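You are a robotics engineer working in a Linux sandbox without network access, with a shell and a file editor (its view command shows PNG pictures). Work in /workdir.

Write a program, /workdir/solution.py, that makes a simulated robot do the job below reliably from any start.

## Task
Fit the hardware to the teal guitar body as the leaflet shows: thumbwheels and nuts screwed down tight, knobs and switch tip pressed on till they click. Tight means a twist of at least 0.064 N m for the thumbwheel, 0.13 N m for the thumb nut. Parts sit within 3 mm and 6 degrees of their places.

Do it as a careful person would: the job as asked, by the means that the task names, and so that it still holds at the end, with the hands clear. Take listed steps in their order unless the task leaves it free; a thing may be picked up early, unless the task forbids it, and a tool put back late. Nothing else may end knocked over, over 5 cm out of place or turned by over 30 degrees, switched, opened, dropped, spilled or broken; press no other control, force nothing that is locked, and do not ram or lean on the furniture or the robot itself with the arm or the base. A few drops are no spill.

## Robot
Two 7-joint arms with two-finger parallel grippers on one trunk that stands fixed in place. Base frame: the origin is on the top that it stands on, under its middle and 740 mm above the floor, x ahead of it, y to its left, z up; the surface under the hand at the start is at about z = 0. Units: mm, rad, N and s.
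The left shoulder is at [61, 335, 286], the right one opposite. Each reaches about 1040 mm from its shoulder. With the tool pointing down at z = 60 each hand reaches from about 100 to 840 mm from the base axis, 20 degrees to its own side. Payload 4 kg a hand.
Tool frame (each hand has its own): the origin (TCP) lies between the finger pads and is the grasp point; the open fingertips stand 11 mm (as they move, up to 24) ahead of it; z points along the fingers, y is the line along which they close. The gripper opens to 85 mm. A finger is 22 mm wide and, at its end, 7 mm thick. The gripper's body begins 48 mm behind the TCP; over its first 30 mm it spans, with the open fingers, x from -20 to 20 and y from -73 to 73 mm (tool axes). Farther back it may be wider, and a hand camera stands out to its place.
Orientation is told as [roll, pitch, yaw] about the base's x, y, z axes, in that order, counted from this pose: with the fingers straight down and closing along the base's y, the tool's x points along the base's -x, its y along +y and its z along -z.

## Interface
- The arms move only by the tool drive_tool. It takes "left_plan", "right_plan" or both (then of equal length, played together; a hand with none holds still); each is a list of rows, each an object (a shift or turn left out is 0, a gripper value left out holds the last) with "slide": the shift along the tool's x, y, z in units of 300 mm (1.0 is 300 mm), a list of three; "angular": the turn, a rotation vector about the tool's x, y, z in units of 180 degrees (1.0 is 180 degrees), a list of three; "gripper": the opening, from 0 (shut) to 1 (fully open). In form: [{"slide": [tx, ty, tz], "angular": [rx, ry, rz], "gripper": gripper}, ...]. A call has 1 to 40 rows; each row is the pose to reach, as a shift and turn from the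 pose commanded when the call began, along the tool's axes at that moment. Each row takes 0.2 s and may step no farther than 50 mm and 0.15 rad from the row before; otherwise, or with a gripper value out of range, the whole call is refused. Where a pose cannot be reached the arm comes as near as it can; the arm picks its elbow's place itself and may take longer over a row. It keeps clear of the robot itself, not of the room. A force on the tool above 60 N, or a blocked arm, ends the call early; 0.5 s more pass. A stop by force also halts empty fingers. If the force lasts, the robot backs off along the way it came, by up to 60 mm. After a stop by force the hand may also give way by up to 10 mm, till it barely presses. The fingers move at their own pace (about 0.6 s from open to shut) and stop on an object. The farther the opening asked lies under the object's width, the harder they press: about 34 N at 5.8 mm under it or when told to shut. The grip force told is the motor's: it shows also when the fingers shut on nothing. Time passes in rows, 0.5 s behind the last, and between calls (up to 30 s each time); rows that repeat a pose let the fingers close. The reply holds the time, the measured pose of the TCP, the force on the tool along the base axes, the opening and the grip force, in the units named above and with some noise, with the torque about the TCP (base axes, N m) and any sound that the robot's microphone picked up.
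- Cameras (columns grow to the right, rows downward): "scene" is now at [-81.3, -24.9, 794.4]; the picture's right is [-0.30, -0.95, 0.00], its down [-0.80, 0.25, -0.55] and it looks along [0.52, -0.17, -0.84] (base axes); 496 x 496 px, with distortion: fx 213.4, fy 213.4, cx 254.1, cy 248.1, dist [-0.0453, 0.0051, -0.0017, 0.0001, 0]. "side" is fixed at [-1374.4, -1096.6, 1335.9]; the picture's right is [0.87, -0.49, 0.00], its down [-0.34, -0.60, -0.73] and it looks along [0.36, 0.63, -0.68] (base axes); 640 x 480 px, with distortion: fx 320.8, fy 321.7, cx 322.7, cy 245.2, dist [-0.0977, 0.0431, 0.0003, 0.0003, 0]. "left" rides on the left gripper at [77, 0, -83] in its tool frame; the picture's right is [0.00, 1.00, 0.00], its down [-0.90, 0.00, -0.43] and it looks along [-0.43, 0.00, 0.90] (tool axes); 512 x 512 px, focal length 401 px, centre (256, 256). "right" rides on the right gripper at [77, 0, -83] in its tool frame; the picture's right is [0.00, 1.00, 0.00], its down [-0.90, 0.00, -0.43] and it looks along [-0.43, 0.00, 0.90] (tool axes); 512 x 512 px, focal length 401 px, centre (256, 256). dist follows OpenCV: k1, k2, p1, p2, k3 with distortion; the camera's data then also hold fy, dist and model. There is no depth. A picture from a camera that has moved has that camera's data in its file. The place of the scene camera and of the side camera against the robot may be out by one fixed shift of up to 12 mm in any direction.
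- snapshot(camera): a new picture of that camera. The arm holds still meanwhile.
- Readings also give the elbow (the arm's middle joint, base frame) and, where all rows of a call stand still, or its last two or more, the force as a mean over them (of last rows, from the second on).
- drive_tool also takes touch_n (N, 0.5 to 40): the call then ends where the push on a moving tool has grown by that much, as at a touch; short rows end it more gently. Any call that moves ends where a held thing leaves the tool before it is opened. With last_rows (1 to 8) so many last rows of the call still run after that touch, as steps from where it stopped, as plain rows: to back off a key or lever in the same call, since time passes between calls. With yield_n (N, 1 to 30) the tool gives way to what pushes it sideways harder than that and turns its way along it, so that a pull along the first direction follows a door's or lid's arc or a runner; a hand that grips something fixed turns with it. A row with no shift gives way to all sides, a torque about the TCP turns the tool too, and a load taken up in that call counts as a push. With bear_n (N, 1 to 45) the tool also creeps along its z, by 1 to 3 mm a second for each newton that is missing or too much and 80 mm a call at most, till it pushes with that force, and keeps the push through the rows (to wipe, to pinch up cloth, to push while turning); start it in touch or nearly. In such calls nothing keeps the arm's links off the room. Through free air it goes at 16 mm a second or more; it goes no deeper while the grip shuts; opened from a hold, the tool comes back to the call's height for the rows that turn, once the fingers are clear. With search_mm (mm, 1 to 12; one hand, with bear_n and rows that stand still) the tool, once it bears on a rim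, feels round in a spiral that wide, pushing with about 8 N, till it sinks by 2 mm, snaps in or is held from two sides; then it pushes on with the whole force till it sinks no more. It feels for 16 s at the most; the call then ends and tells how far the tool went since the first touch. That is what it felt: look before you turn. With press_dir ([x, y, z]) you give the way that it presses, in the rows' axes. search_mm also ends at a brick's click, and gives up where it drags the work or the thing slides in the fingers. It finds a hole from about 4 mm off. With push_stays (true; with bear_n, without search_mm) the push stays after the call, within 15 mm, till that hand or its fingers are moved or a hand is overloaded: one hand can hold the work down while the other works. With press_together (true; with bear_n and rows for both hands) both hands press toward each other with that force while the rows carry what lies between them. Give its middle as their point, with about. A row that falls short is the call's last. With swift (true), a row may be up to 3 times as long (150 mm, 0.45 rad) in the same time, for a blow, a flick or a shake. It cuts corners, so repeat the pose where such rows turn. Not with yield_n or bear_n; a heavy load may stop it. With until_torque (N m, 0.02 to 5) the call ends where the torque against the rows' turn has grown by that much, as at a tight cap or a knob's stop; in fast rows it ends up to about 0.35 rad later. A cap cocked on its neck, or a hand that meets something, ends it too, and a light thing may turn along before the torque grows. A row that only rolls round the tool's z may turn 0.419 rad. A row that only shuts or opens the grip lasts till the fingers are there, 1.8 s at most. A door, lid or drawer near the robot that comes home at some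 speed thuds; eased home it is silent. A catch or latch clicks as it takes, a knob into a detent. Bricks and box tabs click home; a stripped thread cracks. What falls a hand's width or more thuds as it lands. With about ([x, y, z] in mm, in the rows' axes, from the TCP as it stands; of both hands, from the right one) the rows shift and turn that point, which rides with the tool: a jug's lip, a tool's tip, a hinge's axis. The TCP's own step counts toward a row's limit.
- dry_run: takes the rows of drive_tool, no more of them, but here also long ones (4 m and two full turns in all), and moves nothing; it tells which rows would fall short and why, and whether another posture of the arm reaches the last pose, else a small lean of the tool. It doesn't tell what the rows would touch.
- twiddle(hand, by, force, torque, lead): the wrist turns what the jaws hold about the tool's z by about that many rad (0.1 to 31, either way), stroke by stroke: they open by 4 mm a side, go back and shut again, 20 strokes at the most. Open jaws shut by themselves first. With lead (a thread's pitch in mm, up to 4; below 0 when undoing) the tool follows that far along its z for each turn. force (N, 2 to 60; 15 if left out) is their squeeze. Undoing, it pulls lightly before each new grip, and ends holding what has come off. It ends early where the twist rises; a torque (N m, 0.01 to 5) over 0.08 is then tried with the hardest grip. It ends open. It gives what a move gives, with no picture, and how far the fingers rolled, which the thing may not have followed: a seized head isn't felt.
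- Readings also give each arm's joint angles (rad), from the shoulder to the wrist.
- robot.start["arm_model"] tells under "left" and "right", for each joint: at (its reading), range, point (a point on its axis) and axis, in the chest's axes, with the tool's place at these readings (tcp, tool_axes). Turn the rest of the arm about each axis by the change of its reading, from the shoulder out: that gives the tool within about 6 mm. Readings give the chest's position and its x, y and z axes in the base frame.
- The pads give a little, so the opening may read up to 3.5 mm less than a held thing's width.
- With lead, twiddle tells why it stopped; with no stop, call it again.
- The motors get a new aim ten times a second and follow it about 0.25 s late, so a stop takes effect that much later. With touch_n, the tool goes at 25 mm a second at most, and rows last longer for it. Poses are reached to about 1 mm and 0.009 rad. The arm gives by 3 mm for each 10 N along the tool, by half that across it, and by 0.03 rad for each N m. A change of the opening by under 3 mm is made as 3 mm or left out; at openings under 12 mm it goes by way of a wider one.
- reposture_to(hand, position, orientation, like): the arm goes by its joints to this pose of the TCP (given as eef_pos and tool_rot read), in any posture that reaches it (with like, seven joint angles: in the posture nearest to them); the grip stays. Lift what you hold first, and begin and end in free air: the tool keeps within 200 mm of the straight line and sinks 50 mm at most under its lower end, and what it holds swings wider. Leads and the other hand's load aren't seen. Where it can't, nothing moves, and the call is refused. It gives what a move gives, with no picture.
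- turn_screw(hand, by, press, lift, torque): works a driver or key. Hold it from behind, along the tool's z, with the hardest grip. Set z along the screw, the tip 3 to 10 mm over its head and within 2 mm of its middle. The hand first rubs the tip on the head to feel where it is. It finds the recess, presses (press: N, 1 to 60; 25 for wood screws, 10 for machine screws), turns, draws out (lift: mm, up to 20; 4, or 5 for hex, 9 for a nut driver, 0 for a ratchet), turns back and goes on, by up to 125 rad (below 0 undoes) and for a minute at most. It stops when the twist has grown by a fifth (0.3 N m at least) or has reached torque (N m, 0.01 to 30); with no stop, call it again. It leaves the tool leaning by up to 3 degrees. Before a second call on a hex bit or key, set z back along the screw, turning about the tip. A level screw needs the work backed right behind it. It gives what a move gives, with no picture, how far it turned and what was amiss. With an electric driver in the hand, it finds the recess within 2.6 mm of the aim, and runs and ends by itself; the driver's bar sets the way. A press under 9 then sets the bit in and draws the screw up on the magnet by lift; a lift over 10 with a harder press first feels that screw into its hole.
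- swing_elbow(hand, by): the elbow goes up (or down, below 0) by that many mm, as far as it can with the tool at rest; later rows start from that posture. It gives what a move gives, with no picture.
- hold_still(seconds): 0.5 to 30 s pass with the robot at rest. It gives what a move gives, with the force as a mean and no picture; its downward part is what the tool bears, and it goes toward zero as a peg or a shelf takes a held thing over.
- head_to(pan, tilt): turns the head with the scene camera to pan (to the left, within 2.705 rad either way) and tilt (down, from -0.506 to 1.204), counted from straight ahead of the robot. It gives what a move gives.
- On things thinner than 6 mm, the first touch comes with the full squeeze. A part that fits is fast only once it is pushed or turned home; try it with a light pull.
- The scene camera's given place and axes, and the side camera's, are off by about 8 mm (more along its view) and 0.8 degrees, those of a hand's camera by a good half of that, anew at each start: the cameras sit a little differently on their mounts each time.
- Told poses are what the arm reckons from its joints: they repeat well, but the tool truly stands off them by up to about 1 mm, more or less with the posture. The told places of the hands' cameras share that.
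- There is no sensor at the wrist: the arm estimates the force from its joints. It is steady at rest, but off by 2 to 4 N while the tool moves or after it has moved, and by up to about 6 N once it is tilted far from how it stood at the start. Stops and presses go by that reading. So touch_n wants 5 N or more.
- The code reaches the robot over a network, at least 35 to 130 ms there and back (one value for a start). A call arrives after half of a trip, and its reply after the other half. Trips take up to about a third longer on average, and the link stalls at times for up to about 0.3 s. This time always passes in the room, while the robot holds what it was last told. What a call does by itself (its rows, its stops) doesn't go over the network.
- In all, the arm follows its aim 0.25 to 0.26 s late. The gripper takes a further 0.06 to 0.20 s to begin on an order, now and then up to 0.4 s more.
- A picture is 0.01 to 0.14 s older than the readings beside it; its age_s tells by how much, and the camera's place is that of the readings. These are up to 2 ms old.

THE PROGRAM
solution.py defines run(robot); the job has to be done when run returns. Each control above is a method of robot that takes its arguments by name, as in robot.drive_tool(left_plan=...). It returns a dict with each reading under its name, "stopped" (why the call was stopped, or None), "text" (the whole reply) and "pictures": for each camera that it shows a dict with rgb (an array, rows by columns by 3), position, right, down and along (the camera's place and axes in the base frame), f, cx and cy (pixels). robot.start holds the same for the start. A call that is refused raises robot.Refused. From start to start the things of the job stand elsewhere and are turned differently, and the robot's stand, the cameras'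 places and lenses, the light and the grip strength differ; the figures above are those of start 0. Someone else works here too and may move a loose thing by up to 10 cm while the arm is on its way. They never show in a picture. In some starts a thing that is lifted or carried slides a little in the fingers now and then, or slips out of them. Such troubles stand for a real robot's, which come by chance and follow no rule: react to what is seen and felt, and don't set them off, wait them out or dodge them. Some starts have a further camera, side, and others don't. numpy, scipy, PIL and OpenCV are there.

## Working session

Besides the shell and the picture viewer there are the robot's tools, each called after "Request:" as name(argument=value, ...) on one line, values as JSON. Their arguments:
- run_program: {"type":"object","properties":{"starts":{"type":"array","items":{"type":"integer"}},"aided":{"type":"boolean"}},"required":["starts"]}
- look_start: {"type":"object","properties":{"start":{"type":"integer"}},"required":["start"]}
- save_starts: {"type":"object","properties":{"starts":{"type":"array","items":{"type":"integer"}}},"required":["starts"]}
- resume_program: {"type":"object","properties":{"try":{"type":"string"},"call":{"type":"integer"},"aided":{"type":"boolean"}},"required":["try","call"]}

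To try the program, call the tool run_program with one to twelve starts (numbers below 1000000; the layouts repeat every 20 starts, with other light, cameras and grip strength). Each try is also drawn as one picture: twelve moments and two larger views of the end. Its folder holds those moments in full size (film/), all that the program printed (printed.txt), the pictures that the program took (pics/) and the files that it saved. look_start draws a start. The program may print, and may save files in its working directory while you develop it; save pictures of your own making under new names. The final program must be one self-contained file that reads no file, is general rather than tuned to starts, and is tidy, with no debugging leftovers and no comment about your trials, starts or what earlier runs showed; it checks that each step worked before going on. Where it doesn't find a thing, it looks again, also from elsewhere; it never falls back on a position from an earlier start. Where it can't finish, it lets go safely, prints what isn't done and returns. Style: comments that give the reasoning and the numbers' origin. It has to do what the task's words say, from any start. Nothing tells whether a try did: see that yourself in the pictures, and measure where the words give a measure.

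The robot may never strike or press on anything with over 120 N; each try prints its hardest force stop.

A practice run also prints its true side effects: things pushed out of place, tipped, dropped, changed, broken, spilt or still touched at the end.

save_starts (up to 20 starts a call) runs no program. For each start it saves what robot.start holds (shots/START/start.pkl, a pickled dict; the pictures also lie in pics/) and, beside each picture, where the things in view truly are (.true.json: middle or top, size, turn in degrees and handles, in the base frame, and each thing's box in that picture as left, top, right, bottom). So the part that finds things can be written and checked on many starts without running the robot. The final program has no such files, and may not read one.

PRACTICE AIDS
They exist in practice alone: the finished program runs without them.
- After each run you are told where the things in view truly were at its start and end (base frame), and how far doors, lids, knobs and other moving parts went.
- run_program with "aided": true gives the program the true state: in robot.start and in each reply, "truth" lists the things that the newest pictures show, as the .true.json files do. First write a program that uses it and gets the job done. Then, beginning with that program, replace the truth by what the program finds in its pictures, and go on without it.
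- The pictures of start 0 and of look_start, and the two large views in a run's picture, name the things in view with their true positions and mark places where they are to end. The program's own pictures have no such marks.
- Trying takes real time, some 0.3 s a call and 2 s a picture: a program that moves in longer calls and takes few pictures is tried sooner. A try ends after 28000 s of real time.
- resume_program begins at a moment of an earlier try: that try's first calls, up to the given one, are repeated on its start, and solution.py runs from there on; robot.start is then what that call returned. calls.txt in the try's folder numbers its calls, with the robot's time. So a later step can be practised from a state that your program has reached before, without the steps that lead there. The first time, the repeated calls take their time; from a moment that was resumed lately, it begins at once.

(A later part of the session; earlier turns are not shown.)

```bash
cd /workdir; cat src/j_bench.py
```

```text
# ---------------------------------------------------------------- getting about over the bench

HIGH = 305.0    # with the TCP this high the fingers pass over everything on the bench
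# Places on the table to look at, in the body's frame: parts lie up to 520 mm along and 310 mm across from it.
SURVEY = [(-520, -90), (-520, 90), (-370, 230), (-370, 0), (-370, -230), (-170, -230), (-170, 0), (-170, 230),
          (40, -230), (260, -230), (260, 0), (260, 230), (440, 230), (440, 0), (440, -230)]
# Views for calibrating a camera: the wrist's roll, the lean, the distance, and the place on the body.
# Different rolls tell the camera's shift from the body's, different leans its tilt from its shift.
CALIBRATION = [(-1.9, 0, 200, 60, 25), (-1.3, 0.5, 230, 90, -25), (-0.6, -0.2, 180, 40, 0), (0, 0.5, 190, 30, 30),
               (0, 0.1, 160, 70, -30), (0.6, -0.2, 240, 60, 0), (1.3, 0.5, 200, 40, -25), (1.9, 0, 190, 80, 25)]

Choice = collections.namedtuple('Choice', 'cost pose')
Move = collections.namedtuple('Move', 'cost arm part width pick target')
NO_CHOICE = Choice(math.inf, None)


def aimed(spot, heading, lean, distance=None):
    """The tool pose from which the hand's camera looks at spot; with no distance, from HIGH."""
    axes = tool_axes(heading, lean)
    along, offset = axes @ HAND_CAMERA.R[:, 2], axes @ HAND_CAMERA.p
    return Pose(spot - (distance or (spot[2] - offset[2] - HIGH) / along[2]) * along - offset, axes)


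class Bench:
    """What is known of the bench, and how the arms get about over it."""

    def __init__(self, robot):
        self.robot = robot
        self.arms = [Arm(robot, 'left'), Arm(robot, 'right')]
        self.body = None
        self.room = None
        self.parts = []
        self.plank = []         # the rest on which the pickguard and the switch ring are kept
        self.overviews = []
        self.first_views = []   # the survey's pictures,
        self.origins = []       # and the parts as they stood in them
        self.phantoms = []      # what looked like a part from afar but not from near, once for each time
        self.failures = []      # tool poses that did not work out

    # ---- obstacles

    def things(self, but=None):
        """All that has a known shape, as prisms."""
        loads = [arm.load for arm in self.arms]
        shapes = [(OUTLINE, 0, 0)] + FITTINGS
        return ([Prism(self.body.apply(lifted(polygon, 0)), self.body.p[2] + top, 0.7) for polygon, _, top in shapes]
                + self.plank + [part.prism() for part in self.parts if part is not but and part not in loads])

    def obstacles(self, but=None):
        everywhere = box(4000, 4000)
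        if self.room is not None:
            return ROBOT_FEET + MAST + self.things(but) + [self.room, Prism(everywhere, 0), Prism(self.room.mat, MAT_TOP, 8)]
        # Before the survey all is taken as filled up to the leaflet's height, and the wall as close behind it.
        wall = [] if self.body is None else [Prism(box(2000, 4000, self.body.p[0] + 1350), 2000)]
        return ROBOT_FEET + MAST + wall + [Prism(everywhere, 270)]

    def other(self, arm):
        return self.arms[arm is self.arms[0]]

    def idle_arm(self, arm):
        """The other arm as it will stand while this one works."""
        other = self.other(arm)
        return other.rods(other.parking(), other.elbow_for(other.parking())[1])

    @staticmethod
    def clearance(arm, poses, hand, obstacles, margin=0.0):
        centres, radii = arm.balls(poses, hand)
        return np.min([obstacle.gaps(centres, radii + margin).min(1) for obstacle in obstacles], 0)

    # ---- travel

    def go(self, arm, goal, but=None):
        """Take the arm to goal by a free way, with the other arm parked."""
        self.park(self.other(arm))
        if not (self.travel(arm, goal, but) or self.to_middle(arm) and self.travel(arm, goal, but)):
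            self.failures.append(goal)
            raise Trouble(f'the {arm.name} arm has no free way to {goal.p.round()}')

    def park(self, arm):
        def parks():
            return any(self.travel(arm, arm.parking(azimuth)) for azimuth in (1.2, 1.0, 1.4))

        arm.parked = arm.parked or parks() or self.to_middle(arm) and parks()

    def to_middle(self, arm):
        """From low over the body there are ways under the other arm and past the mast that others lack."""
        if self.room is None or np.linalg.norm(arm.aim.p - self.body.p) < 150:
            return False
        poses = [Pose(self.body.p + UP * 85, tool_axes(heading)) for heading in np.arange(8) * math.pi / 4]
        return any(self.travel(arm, pose) for pose in sorted(poses, key=arm.strain)[:3])

    def travel(self, arm, goal, but=None):
        """Returns whether there was a free way."""
        arm.raise_elbow()
        hand, other = arm.hand(), self.other(arm)
        obstacles = self.obstacles(but) + other.rods(other.pose, other.read('elbow'))
        # Up and down it may be as tight as at the ends; across, 7 mm are kept from everything if that can be.
        tight = min(0, self.clearance(arm, [arm.aim, goal], hand, obstacles).min()) - 0.5
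        for margin in (7, 1):
            refusals = 0
            for up, across, down in arm.routes(goal):
                in_place = across[0].gap(across[-1]) < (2, 0.02)
                if (refusals < 12 and (in_place or self.clearance(arm, across, hand, obstacles, margin).min() > 0)
                        and self.clearance(arm, up + down, hand, obstacles).min() > tight):
                    rows = paced(up) + paced(across) + paced(down)
                    if arm.can_follow(rows):
                        arm.parked = False
                        stopped = arm.drive(rows)
                        if stopped:
                            raise Trouble(f'the {arm.name} arm was stopped on its way: {stopped}')
                        return True
                    refusals += 1
        log('   no way', arm.name, goal.p)  # DEV
        return False

    # ---- looking round

    def look_from(self, arm, choices):
        """A picture from the best of these poses that the arm gets to, in a list; none if there is no such pose."""
        choices = [Choice(cost + arm.strain(pose), pose) for cost, pose in choices if arm.strain(pose) < math.inf]
        if choices:
            gaps = self.clearance(arm, [pose for _, pose in choices], arm.hand(), self.obstacles() + self.idle_arm(arm), 9)
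            ranked = sorted((cost + max(0, 1 - gap / AMPLE), k) for k, ((cost, _), gap) in enumerate(zip(choices, gaps)) if gap > 0)
            for _, k in ranked[:3]:
                with contextlib.suppress(Trouble):
                    self.go(arm, choices[k].pose)
                    return [arm.look()]
                arm.check_load()
        log('   no view')  # DEV
        return []

    def overview(self, arm, spot):
        """Look at a place from high up, as straight down as the arm allows."""
        if arm.load is None and arm.width < FULL_OPEN - 3 and arm.aim.p[2] > 150:
            arm.grip(FULL_OPEN)
        roll = arm.polar(arm.aim)[5]
        poses = [(lean, aimed(spot, heading, lean)) for heading in np.arange(16) * math.pi / 8
                 for lean in (-0.3, -0.15, 0, 0.2, 0.45, 0.65, 0.85)]
        return self.look_from(arm, [Choice(2 * abs(lean - CAMERA_TILT) + 0.2 * abs(arm.polar(pose)[5] - roll), pose)
                                    for lean, pose in poses])

    def nearer_arm(self, spot):
        return min(self.arms, key=lambda arm: np.linalg.norm(spot - arm.shoulder))

    def survey_spots(self):
        return [self.body.apply([u, v, -BODY_TOP]) for u, v in SURVEY]

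    def find_body(self):
        """Find the body with the head's camera; failing that, with the arms out of the way and the head turned."""
        grid, yaws = Grid((0, -800), (800, 800), 5), np.radians(np.arange(-180, 180, 4))
        score, body = spot_body(View(self.robot.start['pictures']['scene']), grid, yaws)
        for pan in (0, -0.6, 0.6):
            if score > 0.6:
                break
            for arm in self.arms:
                self.park(arm)
            self.robot.head_to(pan=pan, tilt=1.0)
            picture = self.robot.snapshot(camera='scene')['pictures']['scene']
            score, body = max((score, body), spot_body(View(picture), grid, yaws), key=lambda match: match[0])
        if score < 0.4:
            raise Trouble('the teal body is not in view')
        self.body = body

    def refind_body(self, arm):
        """Look at the whole body from above, in case it has been moved. Returns the pictures."""
        views = self.overview(arm, self.body.p)
        for view in views:
            score, body = respot_body(view, self.body, 130)
            log('body from above', score, body.p, body.yaw)  # DEV
            if score > 0.45:
                self.set_body(body)
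        return views

    def set_body(self, body):
        self.body = body
        for part in self.parts:
            if part.seat is not None:
                part.pose = body @ part.seat

    def calibrate(self, arm):
        for _ in range(3):
            views = []
            for roll, best_lean, distance, u, v in CALIBRATION:
                poses = [(lean, aimed(self.body.apply([u, v, 0]), heading, lean, distance))
                         for heading in np.arange(24) * math.pi / 12 for lean in (-0.2, 0, 0.25, 0.5)]
                views += self.look_from(arm, [Choice(2 * abs(arm.polar(pose)[5] - roll) + 2 * abs(lean - best_lean), pose)
                                              for lean, pose in poses])
            if len(views) > 3:
                mount, body, share = calibrate(views, self.body)
                log('calibrated', arm.name, mount[:3], np.degrees(mount[3:]), body.p, np.degrees(body.yaw), share, len(views))  # DEV
                if share > 0.75:
                    arm.mount = mount
                    self.set_body(body)
                    return
            self.refind_body(arm)
        raise Trouble(f'the {arm.name} camera does not show the recesses of the body where they should be')

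    def survey(self):
        """Map the bench from high up, calibrate both hand cameras on the body, and find the parts."""
        self.find_body()
        seen = {}
        for arm in self.arms:
            seen[arm] = self.refind_body(arm)
            spots = [spot for spot in self.survey_spots() if self.nearer_arm(spot) is arm]
            for spot in spots[::-arm.side]:
                seen[arm] += self.overview(arm, spot)
            arm.grey = mat_colour(seen[arm], self.body)
            for view in seen[arm]:
                view.grey = arm.grey
            self.overviews += seen[arm]
        self.map_room()
        for arm in self.arms[::-1]:
            self.calibrate(arm)
            for view in seen[arm]:
                view.remount(arm.mount)
        postures = [(kind.standing, 1 + kind.rest) for kind in LEAFLET_ORDER] + [(TIP.lying, 1)]
        self.adopt(search(self.overviews, postures, self.room, False), 0.42)
        self.first_views, self.origins = list(self.overviews), [part.prism() for part in self.parts]
        self.room = None
        self.map_room()
        log_state(self)  # DEV

    def map_room(self):
        prisms = self.origins + self.plank + [part.prism() for part in self.parts]
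        self.room = Room(self.overviews, self.body, prisms, self.room)

    def look_round(self, part):
        """Room that no camera has looked through counts as filled, so more pictures may open a way to a part."""
        for by in ((0, 0, 0), (50, 0, 0), (0, 50, 0), (-50, 0, 0), (0, -50, 0)):
            self.overviews += self.overview(self.nearer_arm(part.middle), part.middle + by)
        self.map_room()

    def free_seats(self, kind):
        return [seat for seat in kind.seats if not any(part.home is seat for part in self.parts)]

    def could_be(self, part):
        """Whether a part seen here is still missing, is on the table or the body, and is not where another is."""
        kind, middle = part.kind, part.middle
        # The table begins under the robot.
        on_table = -30 < middle[0] < self.room.wall
        over_body = self.things()[0].gaps(middle[None] * [1, 1, 0], 1.0)[0] < 0
        # Parts are laid out apart; later they may have fallen against each other, or onto their seat.
        core = middle + (0.3 if self.origins else 0.8) * (part.pose.apply(kind.corners) - middle)
        taken = any(other.prism().gaps(np.vstack([core, middle]) * [1, 1, 0], 0.01).min() < 0 for other in self.parts)
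        on_seat = any(np.linalg.norm((self.body.local(middle) - seat.p)[:2]) < 5 for seat in self.free_seats(kind))
        return (on_table and over_body == (middle[2] > 30) and (on_seat or not taken) and self.doubts(part) < 2
                and len(kind.seats) > sum(other.kind is kind for other in self.parts))

    def adopt(self, found, least):
        """Take over the best of these (score, part). Returns whether there was any."""
        count = len(self.parts)
        for score, part in sorted(found, key=lambda item: -item[0]):
            if score > least and self.could_be(part):
                self.ground(part)
                self.parts.append(part)
                log('found', part.kind.name, part.middle, round(part.frame.yaw, 2), 'lies' * int(part.lies), 'inverted' * int(part.inverted), score)  # DEV
        kept = [part.pose.apply(lifted(box(100, 24) if part.kind is GUARD else circle(24), 0))
                for part in self.parts if part.kind.rest and 8 < part.frame.p[2] < 20]
        if kept and any(part.kind.rest for part in self.parts[count:]):
            self.plank = [Prism(hull(np.vstack(kept)), self.room.floor(kept[0].mean(0)) + GUARD.rest, 0.5)]
        return len(self.parts) > count

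    def likelihood(self, part, views):
        """0 to 1. A part looks right from all sides, is hardly inside other things, and is new since the survey."""
        posture, edges = part.posture, part.posture.edges.moved(part.frame)
        views = [view for view in views if view.shows(view.project(edges.points)).mean() > 0.6]
        if not views:
            return 0.0
        frame, match = locate(views, part.kind.edges.moved(posture.offset), part.frame,
                              [1, 1, 0.5, 0, 0, 0.05 * bool(posture.period)])
        part.pose = frame @ posture.offset
        score = np.median(match * [paint_fits(view, posture, frame) for view in views])
        crowded = min(thing.gaps(part.middle[None], 0.0)[0] for thing in ROBOT_FEET + [self.room]) < 0
        if all(np.linalg.norm(origin.middle - part.middle[:2]) > 10 for origin in self.origins):
            shifts = np.array(list(itertools.product(span(3, 1.5), span(3, 1.5), [0])))
            before = max(agreement(view, edges, shifts).max() for view in self.first_views) / len(edges.points)
            score *= 1 - max(0, before - 0.3)    # mere grain agrees by up to 0.3
        return score * (0.6 if crowded else 1) * (0.8 if len(views) < 2 else 1)

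    def doubts(self, part):
        """How often this part has been looked for in vain at its place."""
        return sum(other.kind is part.kind and np.linalg.norm(other.middle - part.middle) < 10 for other in self.phantoms)

    def ground(self, part):
        """Planning goes by the floors' true heights, so the few mm that pictures are off are taken out."""
        floor, foot = self.room.floor(part.middle), part.frame.p[2]
        for level in (floor, floor + part.kind.rest, self.body.p[2]):
            if abs(level - foot) < 4:
                part.pose = part.pose.shifted(UP * (level - foot))
                break

    def seek(self, kind, near=None):
        """Look for a missing part round the place where it last was, and then all over the bench."""
        postures = [(posture, floor) for posture in kind.postures for floor in (1, self.body.p[2])]
        postures += [(kind.standing, 1 + kind.rest)] * bool(kind.rest)
        spots = sorted(self.survey_spots() + [self.body.p], key=lambda spot: self.nearer_arm(spot).parked)
        rounds = [spots[k:k + 4] for k in range(0, len(spots), 4)]
        if near is not None:
            rounds[:0] = near + [(0, 0, 0), (40, 40, 0)], near + [(110, 0, 0), (0, 130, 0), (-110, 0, 0), (0, -130, 0)]
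        views, guesses = [], [Part(kind, self.body @ seat) for seat in self.free_seats(kind)]
        for places in rounds:
            new = [view for spot in places for view in self.overview(self.nearer_arm(spot), spot * [1, 1, 0])]
            views += new
            guesses += [part for _, part in search(new, postures, self.room, True) if self.could_be(part)][:10]
            found = [(self.likelihood(part, views), part) for part in guesses]
            log('seek', kind.name, [(round(float(s), 2), *p.middle.round().tolist()) for s, p in sorted(found, key=lambda i: -i[0])[:3]])  # DEV
            # Parts come to 0.65 and more, look-alikes to under 0.5; a doubtful one is tried only in the end.
            if self.adopt(found, 0.33 if places is rounds[-1] else 0.55):
                return
        self.phantoms.clear()
        raise Trouble(f'no {kind.name} is to be seen on the bench')

    # ---- choosing grips

    def easiest(self, arm, poses, hand, obstacles):
        """Of these tool poses, the one that is best reached straight from above."""
        strains = [max(arm.strain(pose), arm.strain(pose.shifted(50 * UP))) for pose in poses]
        choices = [Choice(strain, pose) for strain, pose in zip(strains, poses) if strain < math.inf]
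        if not choices:
            return NO_CHOICE
        columns = [pose.shifted(rise * UP) for _, pose in choices for rise in (0, 15, 40, 75)]
        gaps = self.clearance(arm, columns, hand, obstacles + self.idle_arm(arm)).reshape(-1, 4).min(1)
        rated = [Choice(strain + 2 * max(0, 1 - gap / AMPLE) ** 2 + self.bad_luck(pose), pose)
                 for (strain, pose), gap in zip(choices, gaps) if gap > 0]
        return min(rated, key=lambda choice: choice.cost, default=NO_CHOICE)

    def handiest(self, poses, hand, obstacles):
        """The arm that gets best to one of these poses, and that pose. Changing arms takes time."""
        choices = {arm: self.easiest(arm, poses, hand, obstacles) for arm in self.arms}
        arm = min(choices, key=lambda arm: choices[arm].cost + 0.3 * arm.parked)
        if choices[arm].pose is None:
            raise Trouble(f'neither hand gets to {poses[0].p.round()}')
        return arm, choices[arm].pose

    def bad_luck(self, pose):
        """What has failed once is tried in another way if there is one."""
        return sum(1.5 for failure in self.failures
                   if np.linalg.norm((failure.p - pose.p)[:2]) < 15 and failure.gap(pose)[1] < 0.35)

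    @staticmethod
    def releases(kind, held, target):
        """The tool poses that put a part held like this at target, with the hand on top and the fingers level."""
        _, across, along = (target.R[2] @ kind.turns @ held.R.T).T
        return [target @ Pose(R=axes) @ held.inverse() for axes in kind.turns[(abs(across) < 0.15) & (along < -0.44)]]

    def placing(self, arm, kind, held, width, target, obstacles):
        """The tool pose at which to let go. It may be a little high where the fingers have no room."""
        # On the body a part has to be 2.5 mm into its guide before it is let go.
        guided = kind.entry - self.body.local(target.p)[2] - 2.5
        best, poses = NO_CHOICE, self.releases(kind, held, target)
        for drop in (0, 2.2, 4, 5.6, 6.8):
            if drop <= guided and 0.15 * drop < best.cost:
                cost, pose = self.easiest(arm, [pose.shifted(drop * UP) for pose in poses],
                                          hand_balls(width, SPARE), obstacles)
                best = min(best, Choice(cost + 0.15 * drop, pose), key=lambda choice: choice.cost)
        return best

    def moves(self, part, targets):
        """For each of the targets that the part can be taken to in one grip, the easiest way to do so."""
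        obstacles, options, frame = self.obstacles(part), grips(part, part.needs_both_hands), part.frame
        turns = [frame] if part.lies else [frame @ alike for alike in part.kind.alike]
        nominal = [(frame @ grip.tool).inverse() @ part.pose for grip in options]

        @functools.cache
        def picking(k, arm):
            poses = [turned @ options[k].tool for turned in turns]
            return self.easiest(arm, poses, hand_balls(options[k].width, SPARE), obstacles)

        for target in targets:
            best = Move(math.inf, None, part, 0, None, target)
            for (k, grip), arm in itertools.product(enumerate(options), self.arms):
                cost = grip.cost + 0.3 * arm.parked
                if (cost < best.cost and self.releases(part.kind, nominal[k], target)
                        and cost + picking(k, arm).cost < best.cost):
                    picking_cost, pick = picking(k, arm)
                    cost += picking_cost + self.placing(arm, part.kind, gripped(pick, part), grip.width, target, obstacles).cost
                    if cost < best.cost:
                        best = Move(cost, arm, part, grip.width, pick, target)
            if best.arm:
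                yield best

    def free_spots(self, part, near):
        """Level, roomy places on the table for this part, the handiest first and 60 mm apart."""
        room, radius = self.room, part.kind.radius
        points = room.grid.at(0)[::2, ::2][room.flat[::2, ::2] > radius + 8]
        gaps = np.min([thing.gaps(points, radius + 20) for thing in self.things(part) + ROBOT_FEET + [room]], 0)
        spots = []
        for k in np.argsort(np.linalg.norm((points - near)[:, :2], axis=1) - 6 * np.minimum(gaps, 30)):
            if gaps[k] > 0 and len(spots) < 30 and all(np.linalg.norm(points[k] - spot) > 60 for spot in spots):
                spots.append(points[k] + UP * room.floor(points[k]))
        return spots

    def next_move(self, part, seat):
        """Straight to its seat if one grip does it; else to a place on the table from which one does."""
        kind, target = part.kind, self.body @ seat
        if part.needs_both_hands:
            return next(self.moves(part, [part.pose]), None)
        for move in self.moves(part, [target] * part.stands):
            return move
        spots = self.free_spots(part, (part.middle + target.p) / 2 if part.stands else part.middle)
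        if not part.inverted:
            yaws = np.arange(0, kind.period or 0.1, math.pi / 4)
            for move in self.moves(part, [upright(spot, yaw) for spot in spots for yaw in yaws]):
                if any(self.moves(Part(kind, move.target), [target])):
                    return move
        if not part.stands:
            # It cannot be stood up in one grip, so it is first laid down with its hole where a hand can lean towards.
            own = part.frame.inverse() @ part.pose if part.lies else kind.lying.offset
            laid = [Part(kind, upright(spot, yaw) @ own) for spot in spots[:12] for yaw in np.arange(8) * math.pi / 4]
            ranked = sorted((onward.cost + k / 100, k) for k, other in enumerate(laid)
                            for onward in self.moves(other, [other.frame]))
            return next(self.moves(part, [laid[k].pose for _, k in ranked[:20]]), None)
        return None
```

```bash
cd /workdir; sed -n 1,290p src/k_work.py
```

```text
# ---------------------------------------------------------------- measuring from near

HOVER = 22.0    # how far over a thing the hand stops to look


class Inspector(Bench):
    """Measures parts and seats with the camera of the hand that is going to work on them."""

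    def hover_over(self, part, pose):
        """pose raised till the fingertips are HOVER above the part."""
        return pose.shifted(UP * (part.prism().top + HOVER - pose.apply([0, 0, tip_reach(0)])[2]))

    def look_twice(self, arm, hover, points, but=None):
        """Two pictures of these points for depth, the second from hover.

        The tool's axes stay as they will be for the work, so that errors of arm and camera cancel."""
        heading = turn_z(math.atan2(hover.R[1, 0], hover.R[0, 0]))
        # Set back by 55 mm the camera is nearly over the thing.
        poses = [hover.shifted(heading @ shift) for shift in (
            (-55, 0, 5), (-55, 0, 40), (-30, 45, 25), (-30, -45, 25), (0, 45, 40), (0, -45, 40), (45, 0, 40), (0, 0, 70))]
        views = self.look_from(arm, [Choice(k / 2 + 5 * (1 - share), pose) for k, (pose, share)
                                     in enumerate(zip(poses, arm.would_show(poses, points))) if share > 0.4])
        self.go(arm, hover, but)
        return views + [arm.look()]

    def missing(self, part):
        self.parts.remove(part)
        self.phantoms.append(part)
        print(f'The {part.kind.name} is not at {part.middle[:2].round()}; looking for it.')
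        self.seek(part.kind, part.middle)

    def refit_loose(self, arm, part, pose):
        """Measure a loose part from over this tool pose. Returns the last picture, or None if it is not there."""
        kind, before, doubts = part.kind, part.pose, self.doubts(part)
        views = self.look_twice(arm, self.hover_over(part, pose), before.apply(kind.corners), part)
        match = part.measure(views, kind.edges, 6, span(1.5, 1.5)).mean()
        if len(kind.marks) and not part.lies:
            # Glare may hide the marks too, but then their edges still match.
            marked = any(shows_marks(view, kind, part.frame) for view in views)
            if marked if part.inverted else not marked and match < 0.6:
                part.swap_ends()
                match = part.measure(views, kind.edges, 3, span(1.5, 1.5)).mean()
        paint = max(paint_fits(view, part.posture, part.frame) for view in views)
        log('loose', kind.name, 'at', part.middle, 'off', part.pose.p - before.p, round(wrap(part.pose.yaw - before.yaw), 3), 'match', match, 'paint', round(paint, 2))  # DEV
        log_fit(views, kind, part.pose)  # DEV
        # Good fits match by 0.65 and more. What has been found here a second time is believed more readily.
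        if match < (0.35 if doubts else 0.5) or paint < 0.3 * (match < 0.7 or not doubts):
            part.pose = before
            self.missing(part)
            return None
        if kind in PRESSED_ON and not part.lies:
            if all(part.shows_hole(view, 0 if part.inverted else kind.height) for view in views) != part.inverted:
                part.swap_ends()
        return views[-1]

    def tell_ends(self, part):
        """Look at one end of a lying part to see whether that is the one with the hole, if a hand gets there."""
        kind, obstacles = part.kind, self.obstacles(part)
        poses = [self.hover_over(part, part.frame @ Pose(R=tool_axes(heading + skew, lean)) @ Pose(-UP * 24))
                 for heading in (0, math.pi) for skew in (0, -0.3, 0.3, -0.55, 0.55) for lean in (-0.25, 0)]
        part.ends_tried = True
        arm, pose = self.handiest(poses, hand_balls(2 * kind.radius, 30), obstacles)
        arm.grip(2 * kind.radius + 30)
        view = self.refit_loose(arm, part, pose)
        if view is not None:
            facing_top = part.pose.local(view.camera.p)[2] > 0
            if part.shows_hole(view, kind.height * facing_top) == facing_top:
                part.swap_ends()
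            part.ends_known = True
            self.ground(part)

    def refit_held(self, arm, view):
        """Measure how the part sits in the fingers: it may have slid or turned between the pads."""
        kind, tool = arm.load.kind, view.tool
        pads = tool @ Pose(UP * (tip_reach(arm.width) - 4))
        own = pads.inverse() @ tool @ arm.held
        normal = unit(np.cross(tool.R[:, 1], pads.p - view.camera.p))
        axes = np.column_stack([normal, tool.R[:, 1], np.cross(normal, tool.R[:, 1])])
        # One picture does not tell how far away the part is, so that is left out of the fit.
        skew = 0.01 * bool(kind.period)
        fits = []
        for pitch, play in (((0,), 0.002), (span(0.44, 0.04), 0.03)):
            spread = [1, 0.6, 0.02, skew, play, skew]
            pose, _ = locate([view], kind.edges.moved(own), pads, spread, axes, x=span(8), pitch=pitch)
            # The grip is known to 0.35 mm. What the part is off by more, it has slid downwards.
            off = (pose.p - pads.p) @ normal
            way = 0.35 ** 2 * normal + max(0, 4 * off ** 2 - 0.35 ** 2) * normal[2] * UP
            pose = pose.shifted(off * (way / (way @ normal) - normal))
            fits.append(locate([view], kind.edges.moved(own), pose, spread, axes))
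        log('held', kind.name, *[x for pose, match in fits for x in (pads.local(pose.p), Rotation.from_matrix(pads.R.T @ pose.R).as_rotvec(degrees=True), match, '|')])  # DEV
        (straight_on, plain_match), (turned, match) = fits
        arm.held = gripped(tool, Part(kind, (turned if match[0] > plain_match[0] + 0.1 else straight_on) @ own))
        log_fit([view], kind, tool @ arm.held)  # DEV

    def landmarks(self, views):
        """The edges of the body and of the fitted parts that these pictures can show."""
        fitted = [part for part in self.parts if part.seat is not None]
        shapes = [(None, LANDMARKS.moved(self.body))] + [(part, part.kind.proud.moved(part.pose)) for part in fitted]
        kept = []
        for owner, edges in shapes:
            rays = np.array([unit(view.camera.p - edges.points) for view in views])
            points = edges.points + rays * np.array([0, 3, 7, 12, 18, 26])[:, None, None, None]
            shown = np.any([view.shows(view.project(edges.points)) for view in views], 0)
            for part in fitted:
                if part is not owner:
                    shown &= part.prism().gaps(points, 0.01).min((0, 1)) > 0
            kept.append(edges[shown])
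        return join(kept)

    def refit_body(self, views, seat, kind, poses, least=0.45):
        """Measure the body's pose at a seat, past a part of this kind with these poses in the pictures.

        Returns whether it is about where it was."""
        views = [copy.copy(view) for view in views]
        for view, pose in zip(views, poses):
            view.usable = view.usable.copy()
            for corners in kind.blocks:
                view.hide(pose.apply(corners), 4)
        at = self.body @ seat
        edges = self.landmarks(views).moved(at.inverse())
        found, match = locate(views, edges, at, [1, 1, 1, 0, 0, 0.01], x=span(4), y=span(4), z=span(1), yaw=span(0.01, 0.01))
        log('body', 'off', found.p - at.p, round(np.degrees(wrap(found.yaw - at.yaw)), 2), 'match', match, 'points', len(edges.points))  # DEV
        if match.max() >= least:
            self.set_body(found @ seat.inverse())
        return match.max() >= least

    def regain_body(self, arm):
        """Find the body from above, and then its fittings. Returns whether it has been moved."""
        before, views = self.body, self.refind_body(arm)
        views += self.look_from(arm, [Choice(abs(lean - 0.3), aimed(self.body.p, heading, lean, 260))
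                                      for heading in np.arange(12) * math.pi / 6 for lean in (0, 0.3, 0.6)])
        if views:
            edges = self.landmarks(views).moved(self.body.inverse())
            found, match = locate(views, edges, self.body, [1, 1, 1, 0, 0, 0.01],
                                  x=span(9, 1.5), y=span(9, 1.5), yaw=span(0.06, 0.012))
            log('regained', found.p - before.p, np.degrees(found.yaw - before.yaw), match)  # DEV
            self.set_body(found)
        distance, angle = before.gap(self.body)
        return distance > 3 or angle > 0.02

    def examine(self, arm, hover, part, seat):
        """Measure where a part is on its seat, and count it as fitted if all is right."""
        kind = part.kind
        views = self.look_twice(arm, hover, part.pose.apply(kind.corners), part)
        if not self.refit_body(views, seat, kind, [part.pose] * 2) and self.regain_body(arm):
            raise Trouble('the body has been moved')
        part.pose = home = min((self.body @ seat @ alike for alike in kind.alike), key=lambda pose: pose.gap(part.pose)[1])
        match = part.measure(views, kind.proud, 2, np.arange(-2, kind.entry - seat.p[2] + 2))
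        off, angle = home.local(part.pose.p), home.gap(part.pose)[1]
        log('seat', kind.name, 'off', off, 'angle', round(np.degrees(angle), 1), 'match', match)  # DEV
        log_fit(views, kind, part.pose)  # DEV
        if match.mean() < 0.4:
            self.missing(part)
        # Two thirds of the 3 mm and 6 degrees allowed leave room for the measurement's own error.
        elif np.linalg.norm(off * [1, 1, 1 if off[2] > 0 else 0.5]) < 2 and angle < 0.07:
            if part.fast or kind not in (*THREADS, *PRESSED_ON):
                part.home, part.seat = seat, self.body.inverse() @ part.pose


# ---------------------------------------------------------------- the work

STAND_OFF = 150.0   # how far back one hand waits before it takes a part from the other


def corner_first(entry, held):
    """Tool poses that hook a pickup into its cavity, from the pose at which it is level with the rim.

    It has 0.6 mm of play a side, and caught on the rim it turns in the fingers and wedges. Tilted, one
    corner enters with 2 mm to spare; laid against the cavity's corner it then levels out inside."""
    level = entry @ held
    # The corner that is away from the hand, so that the tilt stands the hand up.
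    x, y, _ = np.where(entry.R[:, 2] @ level.R > 0, 1, -1)
    corner = Pose((19 * x, 35 * y, 0))
    return [level @ corner @ Pose((out * x, out * y, z), turn(tilt * np.array([-0.065 * y, 0.11 * x, 0])))
            @ corner.inverse() @ held.inverse()
            for tilt, out, z in ((1, -1.5, 3), (1, -1.5, -2.5), (1, 1.3, -2.5), (0.5, 1.3, -2.5), (0, 1.3, -2.5), (0, 0, -4))]


class Fitter(Inspector):
    """Picks, places, screws and presses, and looks whether each has worked."""

    # ---- taking and putting down

    def take(self, move):
        """Returns whether the hand now holds the part."""
        arm, part = move.arm, move.part
        planned, posture = part.frame, part.posture
        arm.grip(move.width + SPARE)
        if self.refit_loose(arm, part, move.pick) is None:
            return False
        pick = part.frame @ planned.inverse() @ move.pick
        if pick.gap(move.pick)[0] > 4 or part.posture is not posture:
            self.ground(part)
            return False
        self.failures.append(pick)
        if not arm.can_follow(straight(arm.aim, pick)):
            raise Trouble(f'the {arm.name} arm does not get down to the {part.kind.name}')
        above = self.hover_over(part, pick).p[2] - HOVER - pick.p[2]
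        arm.approach(pick, (above + 11, above + 3))
        short = arm.feel(pick, step=3)
        log('down', round(short, 2), arm.pose.p - pick.p, 'lift', arm.lift)  # DEV
        if short > 2:
            raise Trouble(f'the fingers met something {short:.0f} mm above the grip on the {part.kind.name}')
        self.shut(arm, part, move.width, pick)
        self.failures.pop()
        arm.slide(arm.aim.shifted(UP * 36))
        return True

    @staticmethod
    def shut(arm, part, width, pick):
        arm.grip(0)
        arm.settle()
        log('shut', round(arm.width, 1), 'of', width, 'moved', arm.pose.p - pick.p, 'lift', arm.lift)  # DEV
        # The pads give, so the opening reads up to 3.5 mm less than the width.
        if not -4.5 < arm.width - width < 2:
            raise Trouble(f'the fingers shut to {arm.width:.0f} mm on a {part.kind.name} of {width:.0f} mm')
        # The pads bring the part to their middle; the other two ways it stays as the hand met it.
        arm.load, arm.holding = part, arm.width
        arm.held = gripped(pick, part).shifted(arm.pose.local(pick.p) * [1, 0, 1])

    def let_go(self, arm):
        """Open the fingers and go straight up, clear of the part."""
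        part, arm.load = arm.load, None
        part.pose, part.ends_tried = arm.pose @ arm.held, False
        arm.grip(arm.holding + 1.5 + SPARE)
        arm.slide(self.hover_over(part, arm.aim))

    def put_down(self, arm, target):
        """Stand or lay what the hand holds on the table."""
        part = arm.load
        _, pose = self.placing(arm, part.kind, arm.held, arm.holding + 1.5, target, self.obstacles())
        if pose is None:
            raise Trouble(f'there is no room to put the {part.kind.name} down')
        release = pose @ arm.held
        self.go(arm, pose.shifted(UP * 40))
        self.refit_held(arm, arm.look())
        pose = release @ arm.held.inverse()
        arm.approach(pose, (18, 6))
        unloaded = arm.lift
        short = arm.feel(pose.shifted(-UP * 1.2))
        log('put down', round(short, 2), arm.lift - unloaded)  # DEV
        arm.ease(unloaded)
        self.let_go(arm)
        part.pose = Pose(part.pose.p, release.R).shifted(UP * (self.room.floor(part.middle) - part.frame.p[2]))

    def set_aside(self, arm):
        """Put what the hand holds down wherever there is room, upright if the grip allows."""
        kind, spots = arm.load.kind, self.free_spots(arm.load, (arm.pose.p + arm.shoulder) / 2)
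        for posture, spot, k in itertools.product((kind.standing, kind.lying, kind.inverted), spots, range(4)):
            if arm.load is not None:
                with contextlib.suppress(Trouble):
                    self.put_down(arm, upright(spot, k * QUARTER) @ posture.offset)
                arm.check_load()

    def meeting(self, giver):
        """Where the held part can be passed on: the giver's pose, and the other hand's grip from the part's top."""
        taker, held, mine = self.other(giver), giver.held, hand_balls(giver.width, SPARE)

        def cost(grip):
            theirs = hand_balls(grip.width, SPARE)
            between = (held @ grip.tool).apply(theirs[:, :3])[:, None] - mine[:, :3]
            return grip.cost - min((np.linalg.norm(between, axis=-1) - theirs[:, 3:] - mine[:, 3]).min(), 20) / 5

        grip = min(grips(Part(giver.load.kind, Pose()), True), key=cost)
        steps = np.arange(16) * math.pi / 8
        turns = [turn_z(yaw) @ turn_y(tilt) @ tool_axes(roll) for yaw in steps for tilt in steps[1:5] for roll in steps]
        options = []
        for place, axes in itertools.product(((420, 0, 200), (450, 130, 330), (450, -130, 330)), turns):
            pose = Pose(place, axes)
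            stops = [(arm, tool @ Pose(-UP * back)) for back in (0, STAND_OFF)
                     for arm, tool in ((giver, pose), (taker, pose @ held @ grip.tool))]
            # Neither hand points upwards or reaches across from the other's side.
            if all(stop.R[2, 2] < 0.2 and arm.side * stop.R[1, 2] < 0.05 for arm, stop in stops):
                strain = sum(arm.strain(stop) for arm, stop in stops)
                options += [(strain + place[2] / 100 + self.bad_luck(pose), pose, stops)] * (strain < math.inf)
        obstacles = self.obstacles()
        for _, pose, stops in sorted(options, key=lambda option: option[0]):
            if all(self.clearance(arm, [stop], mine, obstacles, 10)[0] > 0 for arm, stop in stops):
                return pose, grip
        raise Trouble(f'there is no room to turn the {giver.load.kind.name} over')

    def hand_over(self, giver):
        """Turn a long part the right way up: the other hand takes it from its top and puts it down."""
        part, taker = giver.load, self.other(giver)
        pose, grip = self.meeting(giver)
        self.failures.append(pose)
        self.go(giver, pose)
        self.refit_held(giver, giver.look())
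```

```bash
cd /workdir; sed -n 291,540p src/k_work.py; cat dev/tail.py dev/build.sh dev/lg.sh
```

```text
        part.pose = giver.pose @ giver.held
        pick = part.pose @ grip.tool
        taker.grip(grip.width + SPARE)
        if not self.travel(taker, pick @ Pose(-UP * STAND_OFF)):
            raise Trouble(f'the {taker.name} hand has no free way to the other')
        try:
            taker.slide(pick @ Pose(-UP * 35))
            taker.settle()
            taker.feel(pick, step=3)
            log('met', taker.pose.local(pick.p), np.degrees(taker.pose.gap(pick)[1]), taker.read('contact_force'))  # DEV
            if taker.pose.gap(pick)[0] > 2.5:
                raise Trouble(f'the {taker.name} hand does not get round the {part.kind.name}')
            self.shut(taker, part, grip.width, pick)
            giver.load = None
        finally:
            # Whichever hand does not have the part backs out.
            leaving = giver if taker.load is part else taker
            leaving.grip(max(leaving.width, grip.width) + SPARE)
            leaving.slide(leaving.aim @ Pose(-UP * STAND_OFF))
        self.failures.pop()
        self.set_aside(taker)

    # ---- fitting

    def line_up(self, arm, seat):
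        """Bring the held part over its seat and measure both. Returns the tool pose at which to let go."""
        kind, least = arm.load.kind, 0.45
        for _ in range(4):
            _, pose = self.placing(arm, kind, arm.held, arm.holding + 1.5, self.body @ seat, self.obstacles())
            if pose is None:
                raise Trouble(f'the {kind.name} cannot be brought to its seat in this grip')
            release = self.body.inverse() @ pose @ arm.held
            hover = pose.shifted(UP * (max(kind.entry, 8) + HOVER - release.p[2]))
            views = self.look_twice(arm, hover, (self.body @ seat).apply(kind.corners))
            self.refit_held(arm, views[-1])
            if not self.refit_body(views, seat, kind, [view.tool @ arm.held for view in views], least):
                # If it is where it was after all, the pictures are merely poor.
                least = 0.45 if self.regain_body(arm) else 0.2
                continue
            goal = self.body @ release @ arm.held.inverse()
            distance, angle = goal.gap(pose)
            if distance < 5 and angle < 0.08:
                return goal
        raise Trouble(f'the {kind.name} and its seat are not seen clearly enough')

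    def insert(self, arm, seat):
        """Lower the held part onto its seat, press it on if it is of that kind, and let go."""
        part, kind = arm.load, arm.load.kind
        goal = self.line_up(arm, seat)

        def depth(pose):
            return kind.entry - self.body.local((pose @ arm.held).p)[2]

        entry, full = goal.shifted(UP * depth(goal)), kind.entry - seat.p[2]
        # A threaded part stops where its thread begins, and one that is pressed on 2 mm before its click.
        wanted = min(depth(goal), full - THREADS.get(kind, 2 * (kind in PRESSED_ON))) - 1.2
        arm.approach(entry, (16, 11, 7, 3.5))
        unloaded, arm.heard_click = arm.lift, False
        log('above', arm.pose.p - entry.p, np.degrees(arm.pose.gap(goal)[1]), 'depth wanted', wanted)  # DEV
        lead_in = corner_first(entry, arm.held) if kind in PICKUPS else []
        arm.feel(*lead_in, goal.shifted(-UP * 1.2 * (depth(goal) > full - 1)))
        log('lowered', arm.pose.p - entry.p, np.degrees(arm.pose.gap(goal)[1]), 'depth', depth(arm.pose), 'force', arm.read('contact_force'), 'lift', arm.lift - unloaded)  # DEV
        if depth(arm.pose) < wanted:
            arm.slide(Pose(arm.aim.p, goal.R))
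            arm.push(10, search_mm=6 if self.bad_luck(goal) else 4)
            log('searched', arm.pose.p - entry.p, 'depth', depth(arm.pose), 'force', arm.read('contact_force'))  # DEV
        if depth(arm.pose) < min(wanted, 6):
            self.failures.append(goal)
            arm.ease(unloaded)
            arm.slide(arm.aim.shifted(UP * HOVER))
            raise Trouble(f'the {kind.name} does not go onto its seat')
        # The pads hold about 27 N along the fingers; off its shaft, so much would turn the part over.
        for force in (19, 26):
            if kind in PRESSED_ON and not arm.heard_click and (force < 20 or depth(arm.pose) > wanted):
                arm.push(force)
                log('pressed', force, 'depth', depth(arm.pose), arm.heard_click)  # DEV
        part.fast = kind in PRESSED_ON and arm.heard_click
        arm.ease(unloaded)
        log('eased', 'depth', depth(arm.pose), 'lift', arm.lift - unloaded)  # DEV
        self.let_go(arm)
        self.examine(arm, arm.aim, part, seat)

    def started(self, kind, seat):
        """The part that is on this seat's post or shaft and only needs screwing or pressing home, if any."""
        for part in self.parts:
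            if part.kind is kind and part.seat is None and kind in (*THREADS, *PRESSED_ON):
                x, y, z = self.body.local(part.pose.p) - seat.p
                if math.hypot(x, y) < 2.2 and -4 < z < kind.entry - seat.p[2] - 1 and part.pose.R[2, 2] > 0.99:
                    return part
        return None

    def come_over(self, part, seat, hold):
        """Bring a hand upright over a started part and look again. Returns the arm and its pose for this hold."""
        tool = tool_for(hold, 0, -PAD_HALF)
        poses = [part.frame @ alike @ tool for alike in part.kind.alike]
        arm, pose = self.handiest(poses, hand_balls(hold.width, SPARE), self.obstacles(part))
        arm.grip(2 * part.kind.radius + SPARE)
        self.examine(arm, self.hover_over(part, pose), part, seat)
        return arm, Pose([*self.body.apply(seat.p)[:2], part.pose.p[2] + tool.p[2]], pose.R)

    def tighten(self, part, seat):
        kind = part.kind
        arm, pose = self.come_over(part, seat, holds(kind)[0])
        if self.started(kind, seat) is not part:
            return
        way = max(0, self.body.local(part.pose.p)[2] - seat.p[2])
        arm.approach(pose, (kind.height + 14, kind.height + 7, kind.height + 2))
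        if arm.feel(pose, step=3) > 2:
            raise Trouble(f'the fingers do not get round the {kind.name}')
        turns, stopped = 0.0, None
        for _ in range(14):
            # One turn a call. The arm does not follow steps as fine as the thread, so it is set down in between.
            before, stopped = stopped, arm.call('twiddle', hand=arm.name, by=2 * math.pi, lead=PITCH, force=25,
                                                torque=TORQUES[kind])
            rolled = float(re.search(r'fingers rolled: *(-?[\d.]+)', arm.reply['text']).group(1))
            turns += rolled / (2 * math.pi)
            arm.settle()
            log('twiddled', rolled, stopped, 'off', arm.pose.p - pose.p, 'way', way, 'width', arm.width, 'F', arm.read('contact_force'))  # DEV
            # A single stop may be a mere snag; tight is what stops again without turning on.
            if before and stopped and rolled < 0.3:
                part.fast = 'torque' in stopped
                break
            axes = turn_z(arm.pose.yaw - pose.yaw) @ pose.R
            arm.slide(Pose(pose.p - UP * min(turns * PITCH, way), axes))
        arm.grip(2 * kind.radius + SPARE)
        arm.slide(self.hover_over(part, arm.aim))
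        self.examine(arm, self.hover_over(part, pose), part, seat)

    def press_home(self, part, seat):
        """Press with the shut fingertips on a part that has not clicked in the grip."""
        arm, pose = self.come_over(part, seat, Hold(0, 0, 0, 0, 0, part.kind.height))
        if self.started(part.kind, seat) is not part:
            return
        arm.grip(0)
        arm.approach(pose, (12, 4))
        unloaded, arm.heard_click = arm.lift, False
        arm.feel(pose.shifted(-UP * 6))
        arm.push(36)
        log('pressed home', arm.pose.p - pose.p, arm.heard_click)  # DEV
        arm.ease(unloaded)
        arm.slide(self.hover_over(part, arm.aim))
        # Having borne more than any of these fits needs, it is judged by its height alone.
        part.fast = True
        arm.grip(2 * part.kind.radius + SPARE)
        self.examine(arm, arm.aim, part, seat)

    # ---- the job

    def step_towards(self, kind, seat):
        """Do the next thing that brings a part of this kind nearer to being fitted."""
        for arm in self.arms:
            if arm.load is not None:
                return self.insert(arm, seat)
        part = self.started(kind, seat)
        if part is not None:
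            return (self.tighten if kind in THREADS else self.press_home)(part, seat)
        loose = [part for part in self.parts if part.kind is kind and part.seat is None]
        if not loose:
            return self.seek(kind)
        for part in loose:
            if part.lies and kind in PRESSED_ON and not part.ends_known and not part.ends_tried:
                return self.tell_ends(part)
        moves = [move for move in (self.next_move(part, seat) for part in loose) if move]
        if not moves:
            # Either more pictures open a way, or it is no such part and is looked for anew.
            self.look_round(loose[0])
            if self.next_move(loose[0], seat) is None:
                self.missing(loose[0])
            raise Trouble(f'no hand had room to take a {kind.name}')
        target = self.body @ seat
        move = min(moves, key=lambda move: move.cost + 3 * (move.target.gap(target)[0] > 1))
        log('move', kind.name, move.arm.name, 'cost', round(move.cost, 2), 'w', move.width, 'lean', round(math.asin(move.pick.R[2, 0]), 2), 'from', move.part.middle, 'to', move.target.p)  # DEV
        if not self.take(move):
            return None
        if move.target.gap(target)[0] < 1:
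            return self.insert(move.arm, seat)
        if move.part.needs_both_hands:
            return self.hand_over(move.arm)
        return self.put_down(move.arm, move.target)

    def recover(self, arm, regrip):
        """After trouble: look for what has fallen, and get an empty hand up out of whatever it is in."""
        arm.settle()
        part = arm.load
        if arm.lost_load:
            arm.load, part.pose = None, arm.pose @ arm.held
            self.parts.remove(part)
            arm.slide(arm.aim.shifted(UP * 30 * (arm.aim.p[2] < 130)))
            self.seek(part.kind, part.middle)
        elif part is not None and (regrip or not part.stands):
            self.set_aside(arm)
        elif part is None and not arm.parked and arm.aim.p[2] < 130:
            arm.grip(arm.width + SPARE)
            arm.slide(arm.aim.shifted(UP * 40))

    def fit(self, kind, seat):
        troubles = 0
        for _ in range(24):
            if seat not in self.free_seats(kind):
                return
            log_step(self, kind, seat)  # DEV
            try:
                self.step_towards(kind, seat)
            except Trouble as trouble:
                log('TROUBLE', trouble)  # DEV
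                troubles += 1
                if troubles > 7:
                    raise
                print(f'Trying again: {trouble}.')
                for arm in self.arms:
                    with contextlib.suppress(Trouble):
                        self.recover(arm, troubles % 2 == 0)
        raise Trouble(f'the {kind.name} does not end up fitted')

    def finish(self):
        """Put down whatever is still held, take the hands away and tell what is not done."""
        for arm in self.arms:
            with contextlib.suppress(Trouble):
                if arm.load is not None:
                    self.set_aside(arm)
            if arm.lost_load:
                arm.load = None
        for arm in self.arms * 2:
            with contextlib.suppress(Trouble):
                self.park(arm)
        undone = [kind.name for kind in LEAFLET_ORDER for _ in self.free_seats(kind)]
        print('Not done: ' + ', '.join(undone) + '.' if undone else 'All parts are fitted.')


def run(robot):
    fitter = Fitter(robot)
    try:
        fitter.survey()
        for kind in LEAFLET_ORDER:
            for seat in kind.seats:
                fitter.fit(kind, seat)
    except Trouble as trouble:
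        print(f'Stopped: {trouble}.')
    finally:
        fitter.finish()


import pickle, time, traceback
np.set_printoptions(suppress=True, linewidth=220, precision=2)
cv2.setNumThreads(1)
_LOG = []; _T = [0.0]; _N = [0]; _VIEWS = []; _FITS = []
def log(*a):
    if not _LOG: _LOG.append(open('log.txt', 'w'))
    print(f'{_T[0]:6.0f} #{_N[0]}', *[round(float(x), 2) if isinstance(x, (float, np.floating)) else x for x in a], file=_LOG[0], flush=True)
def log_call(arm, control, args):
    r = arm.reply; _T[0] = r['time']
    extra = [l for l in r['text'].split('\n') if l and not re.match(r'(time|left_|right_|chest|head pan|(left|right) joints allow)', l)]
    if r['stopped'] or extra: log('      ', control, {k: v for k, v in args.items() if not k.endswith('plan')}, '->', r['stopped'], '|', ' / '.join(extra)[:260])
def log_view(arm, view):
    _N[0] += 1
    _VIEWS.append(dict(n=_N[0], arm=arm.name, jpg=cv2.imencode('.png', view.rgb.astype(np.uint8))[1] if False else None, told=(view.told.p, view.told.R), focal=view.focal, centre=view.centre, mount=arm.mount, grey=arm.grey, tool=(view.tool.p, view.tool.R), w=arm.width, t=_T[0],
        load=arm.load and arm.load.kind.name, held=arm.load and (arm.held.p, arm.held.R)))
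    view.n = _N[0]
    with open('views.pkl', 'ab') as f: pickle.dump(_VIEWS[-1], f)
def log_fit(views, edges, pose):
    with open('fits.pkl', 'ab') as f: pickle.dump(([v.n for v in views], pose.p, pose.R, edges.name), f)
def log_state(b):
    pickle.dump(dict(body=(b.body.p, b.body.R), parts=[(p.kind.name, p.pose.p, p.pose.R) for p in b.parts], heights=b.room.heights, mat=b.room.mat, mounts=[a.mount for a in b.arms], greys=[a.grey for a in b.arms]), open('state.pkl', 'wb'))
def log_step(b, kind, seat):
    log('---', kind.name, seat.p)
    P = lambda p: p and (p.p, p.R)
    part = lambda p: dict(kind=p.kind.name, pose=P(p.pose), ends_known=p.ends_known, fast=p.fast, seat=P(p.seat), home=p.home and p.kind.seats.index(p.home))
    with open('steps.pkl', 'ab') as f: pickle.dump(dict(n=_N[0], t=_T[0], kind=kind.name, seat=kind.seats.index(seat), body=P(b.body), parts=[part(p) for p in b.parts], phantoms=[part(p) for p in b.phantoms],
        failures=[P(p) for p in b.failures], plank=[(p.polygon, p.top) for p in b.plank], overviews=[v.n for v in b.overviews],
        arms=[dict(reply={k: v for k, v in a.reply.items() if k != 'pictures'}, aim=P(a.aim), parked=a.parked, load=a.load and b.parts.index(a.load), held=P(a.held), holding=a.holding) for a in b.arms]), f)
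def run(robot):
    fitter = Fitter(robot)
    try:
        fitter.survey()
        gave = 0
        for kind in globals().get('only', lambda f: LEAFLET_ORDER)(fitter):
            for seat in kind.seats:
                try:
                    if gave < 3: fitter.fit(kind, seat)
                except Exception as trouble:
                    gave += 1
                    print('gave up', trouble); log('GAVE UP', traceback.format_exc()); fitter.finish()
    except Exception as trouble: print('Stopped', trouble); log('STOP', traceback.format_exc())
    try: fitter.finish()
    except Exception: log(traceback.format_exc()); print(traceback.format_exc()[-400:])
    log('END cpu', time.process_time())

def drill(f, kind, how, rng):
    """Dev only: let a part fall, or mislead the program about which way up it is; then let it stand the part up again."""
    seat = kind.seats[0]
    log('=== drill', kind.name, how)
    for _ in range(4):
        loose = [p for p in f.parts if p.kind is kind and p.seat is None]
        move = f.next_move(loose[0], seat)
        if how == 'lie':
            loose[0].swap_ends(); move = f.next_move(loose[0], seat); marks, kind.marks = kind.marks, np.zeros((0, 2)); edges = kind.edges
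            kind.edges = edges + edges.moved(kind.inverted.offset)[len(solid(kind.outline, 0, kind.height).points):]
            try: ok = f.take(move)
            finally:
                kind.marks, kind.edges = marks, edges
                if not move.arm.load: loose[0].swap_ends()
        else: ok = f.take(move)
        if ok: break
    arm = move.arm
    if how == 'lie': f.hand_over(arm)
    else:
        spots = f.free_spots(arm.load, arm.pose.p)[:8] if how != 'body' else [f.body.apply([rng.uniform(-120, 100), rng.uniform(-70, 70), 0]) for _ in range(8)]
        poses = [Pose(s + UP * rng.uniform(90, 130), tool_axes(rng.uniform(0, 6.28), rng.uniform(-.3, .6)) @ turn([rng.choice([-1, 1]) * rng.uniform(.7, 1.5), 0, 0])) for s in spots for _ in range(40)]
        poses = [p for p in poses if arm.strain(p) < 1 and f.clearance(arm, [p], arm.hand(), f.obstacles() + f.idle_arm(arm), 15)[0] > 0]
        for p in poses:
            with contextlib.suppress(Trouble):
                f.go(arm, p); break
        arm.grip(arm.width + 25); arm.grip(0); arm.settle(); log('dropped at', arm.pose.p)
        f.recover(arm, False)
    done = []
    def insert(arm, seat):
        part = arm.load; f.set_aside(arm); log('drill done', kind.name, part.middle); print('drill done', kind.name, part.middle.round()); part.home = seat; done.append(part)
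    def next_move(part, seat):
        return Fitter.next_move(f, part, seat)
    f.insert = insert
    keep = [p for p in f.parts if p.kind is kind and any(np.linalg.norm(o.middle - p.middle[:2]) < 3 for o in f.origins)]
    for p in keep: p.seat = f.body.inverse() @ p.pose
    try: f.fit(kind, seat)
    finally:
        del f.insert
        for p in done: p.home = None
        for p in keep: p.seat = None

def drills(f, plans):
    key = int(abs(f.robot.start['left_eef_pos'][0]) * 10 + abs(f.robot.start['right_eef_pos'][1]) * 1000)
    rng = np.random.default_rng(key)
    for kind, how in plans:
        try: drill(f, kind, how, rng)
        except Exception as trouble:
            print('drill failed', kind.name, trouble); log('DRILL FAILED', traceback.format_exc()); f.finish()
    return []
#!/bin/bash
# usage: build.sh final | build.sh dev [extra python]
cd /workdir
if [ "$1" = final ]; then cat src/*.py | grep -v '# DEV$' > solution.py
else cat src/*.py dev/tail.py > solution.py; echo "$2" >> solution.py; fi
python -c "import ast;ast.parse(open('solution.py').read())" && wc -l solution.py
#!/bin/bash
# lg.sh RUN [from-pattern] [lines]
grep -v -e 'swing_elbow' -e '^  File' -e '^    [~^a-z]' -e '^$' /workdir/runs/$1/log.txt | awk '!/ found / || $2!="#33" && $2!="#34" && $2!="#32"' | sed -e 's/np.float64//g' -e 's/  */ /g' -e 's/\[ /[/g' | cut -c1-${W:-170}
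```

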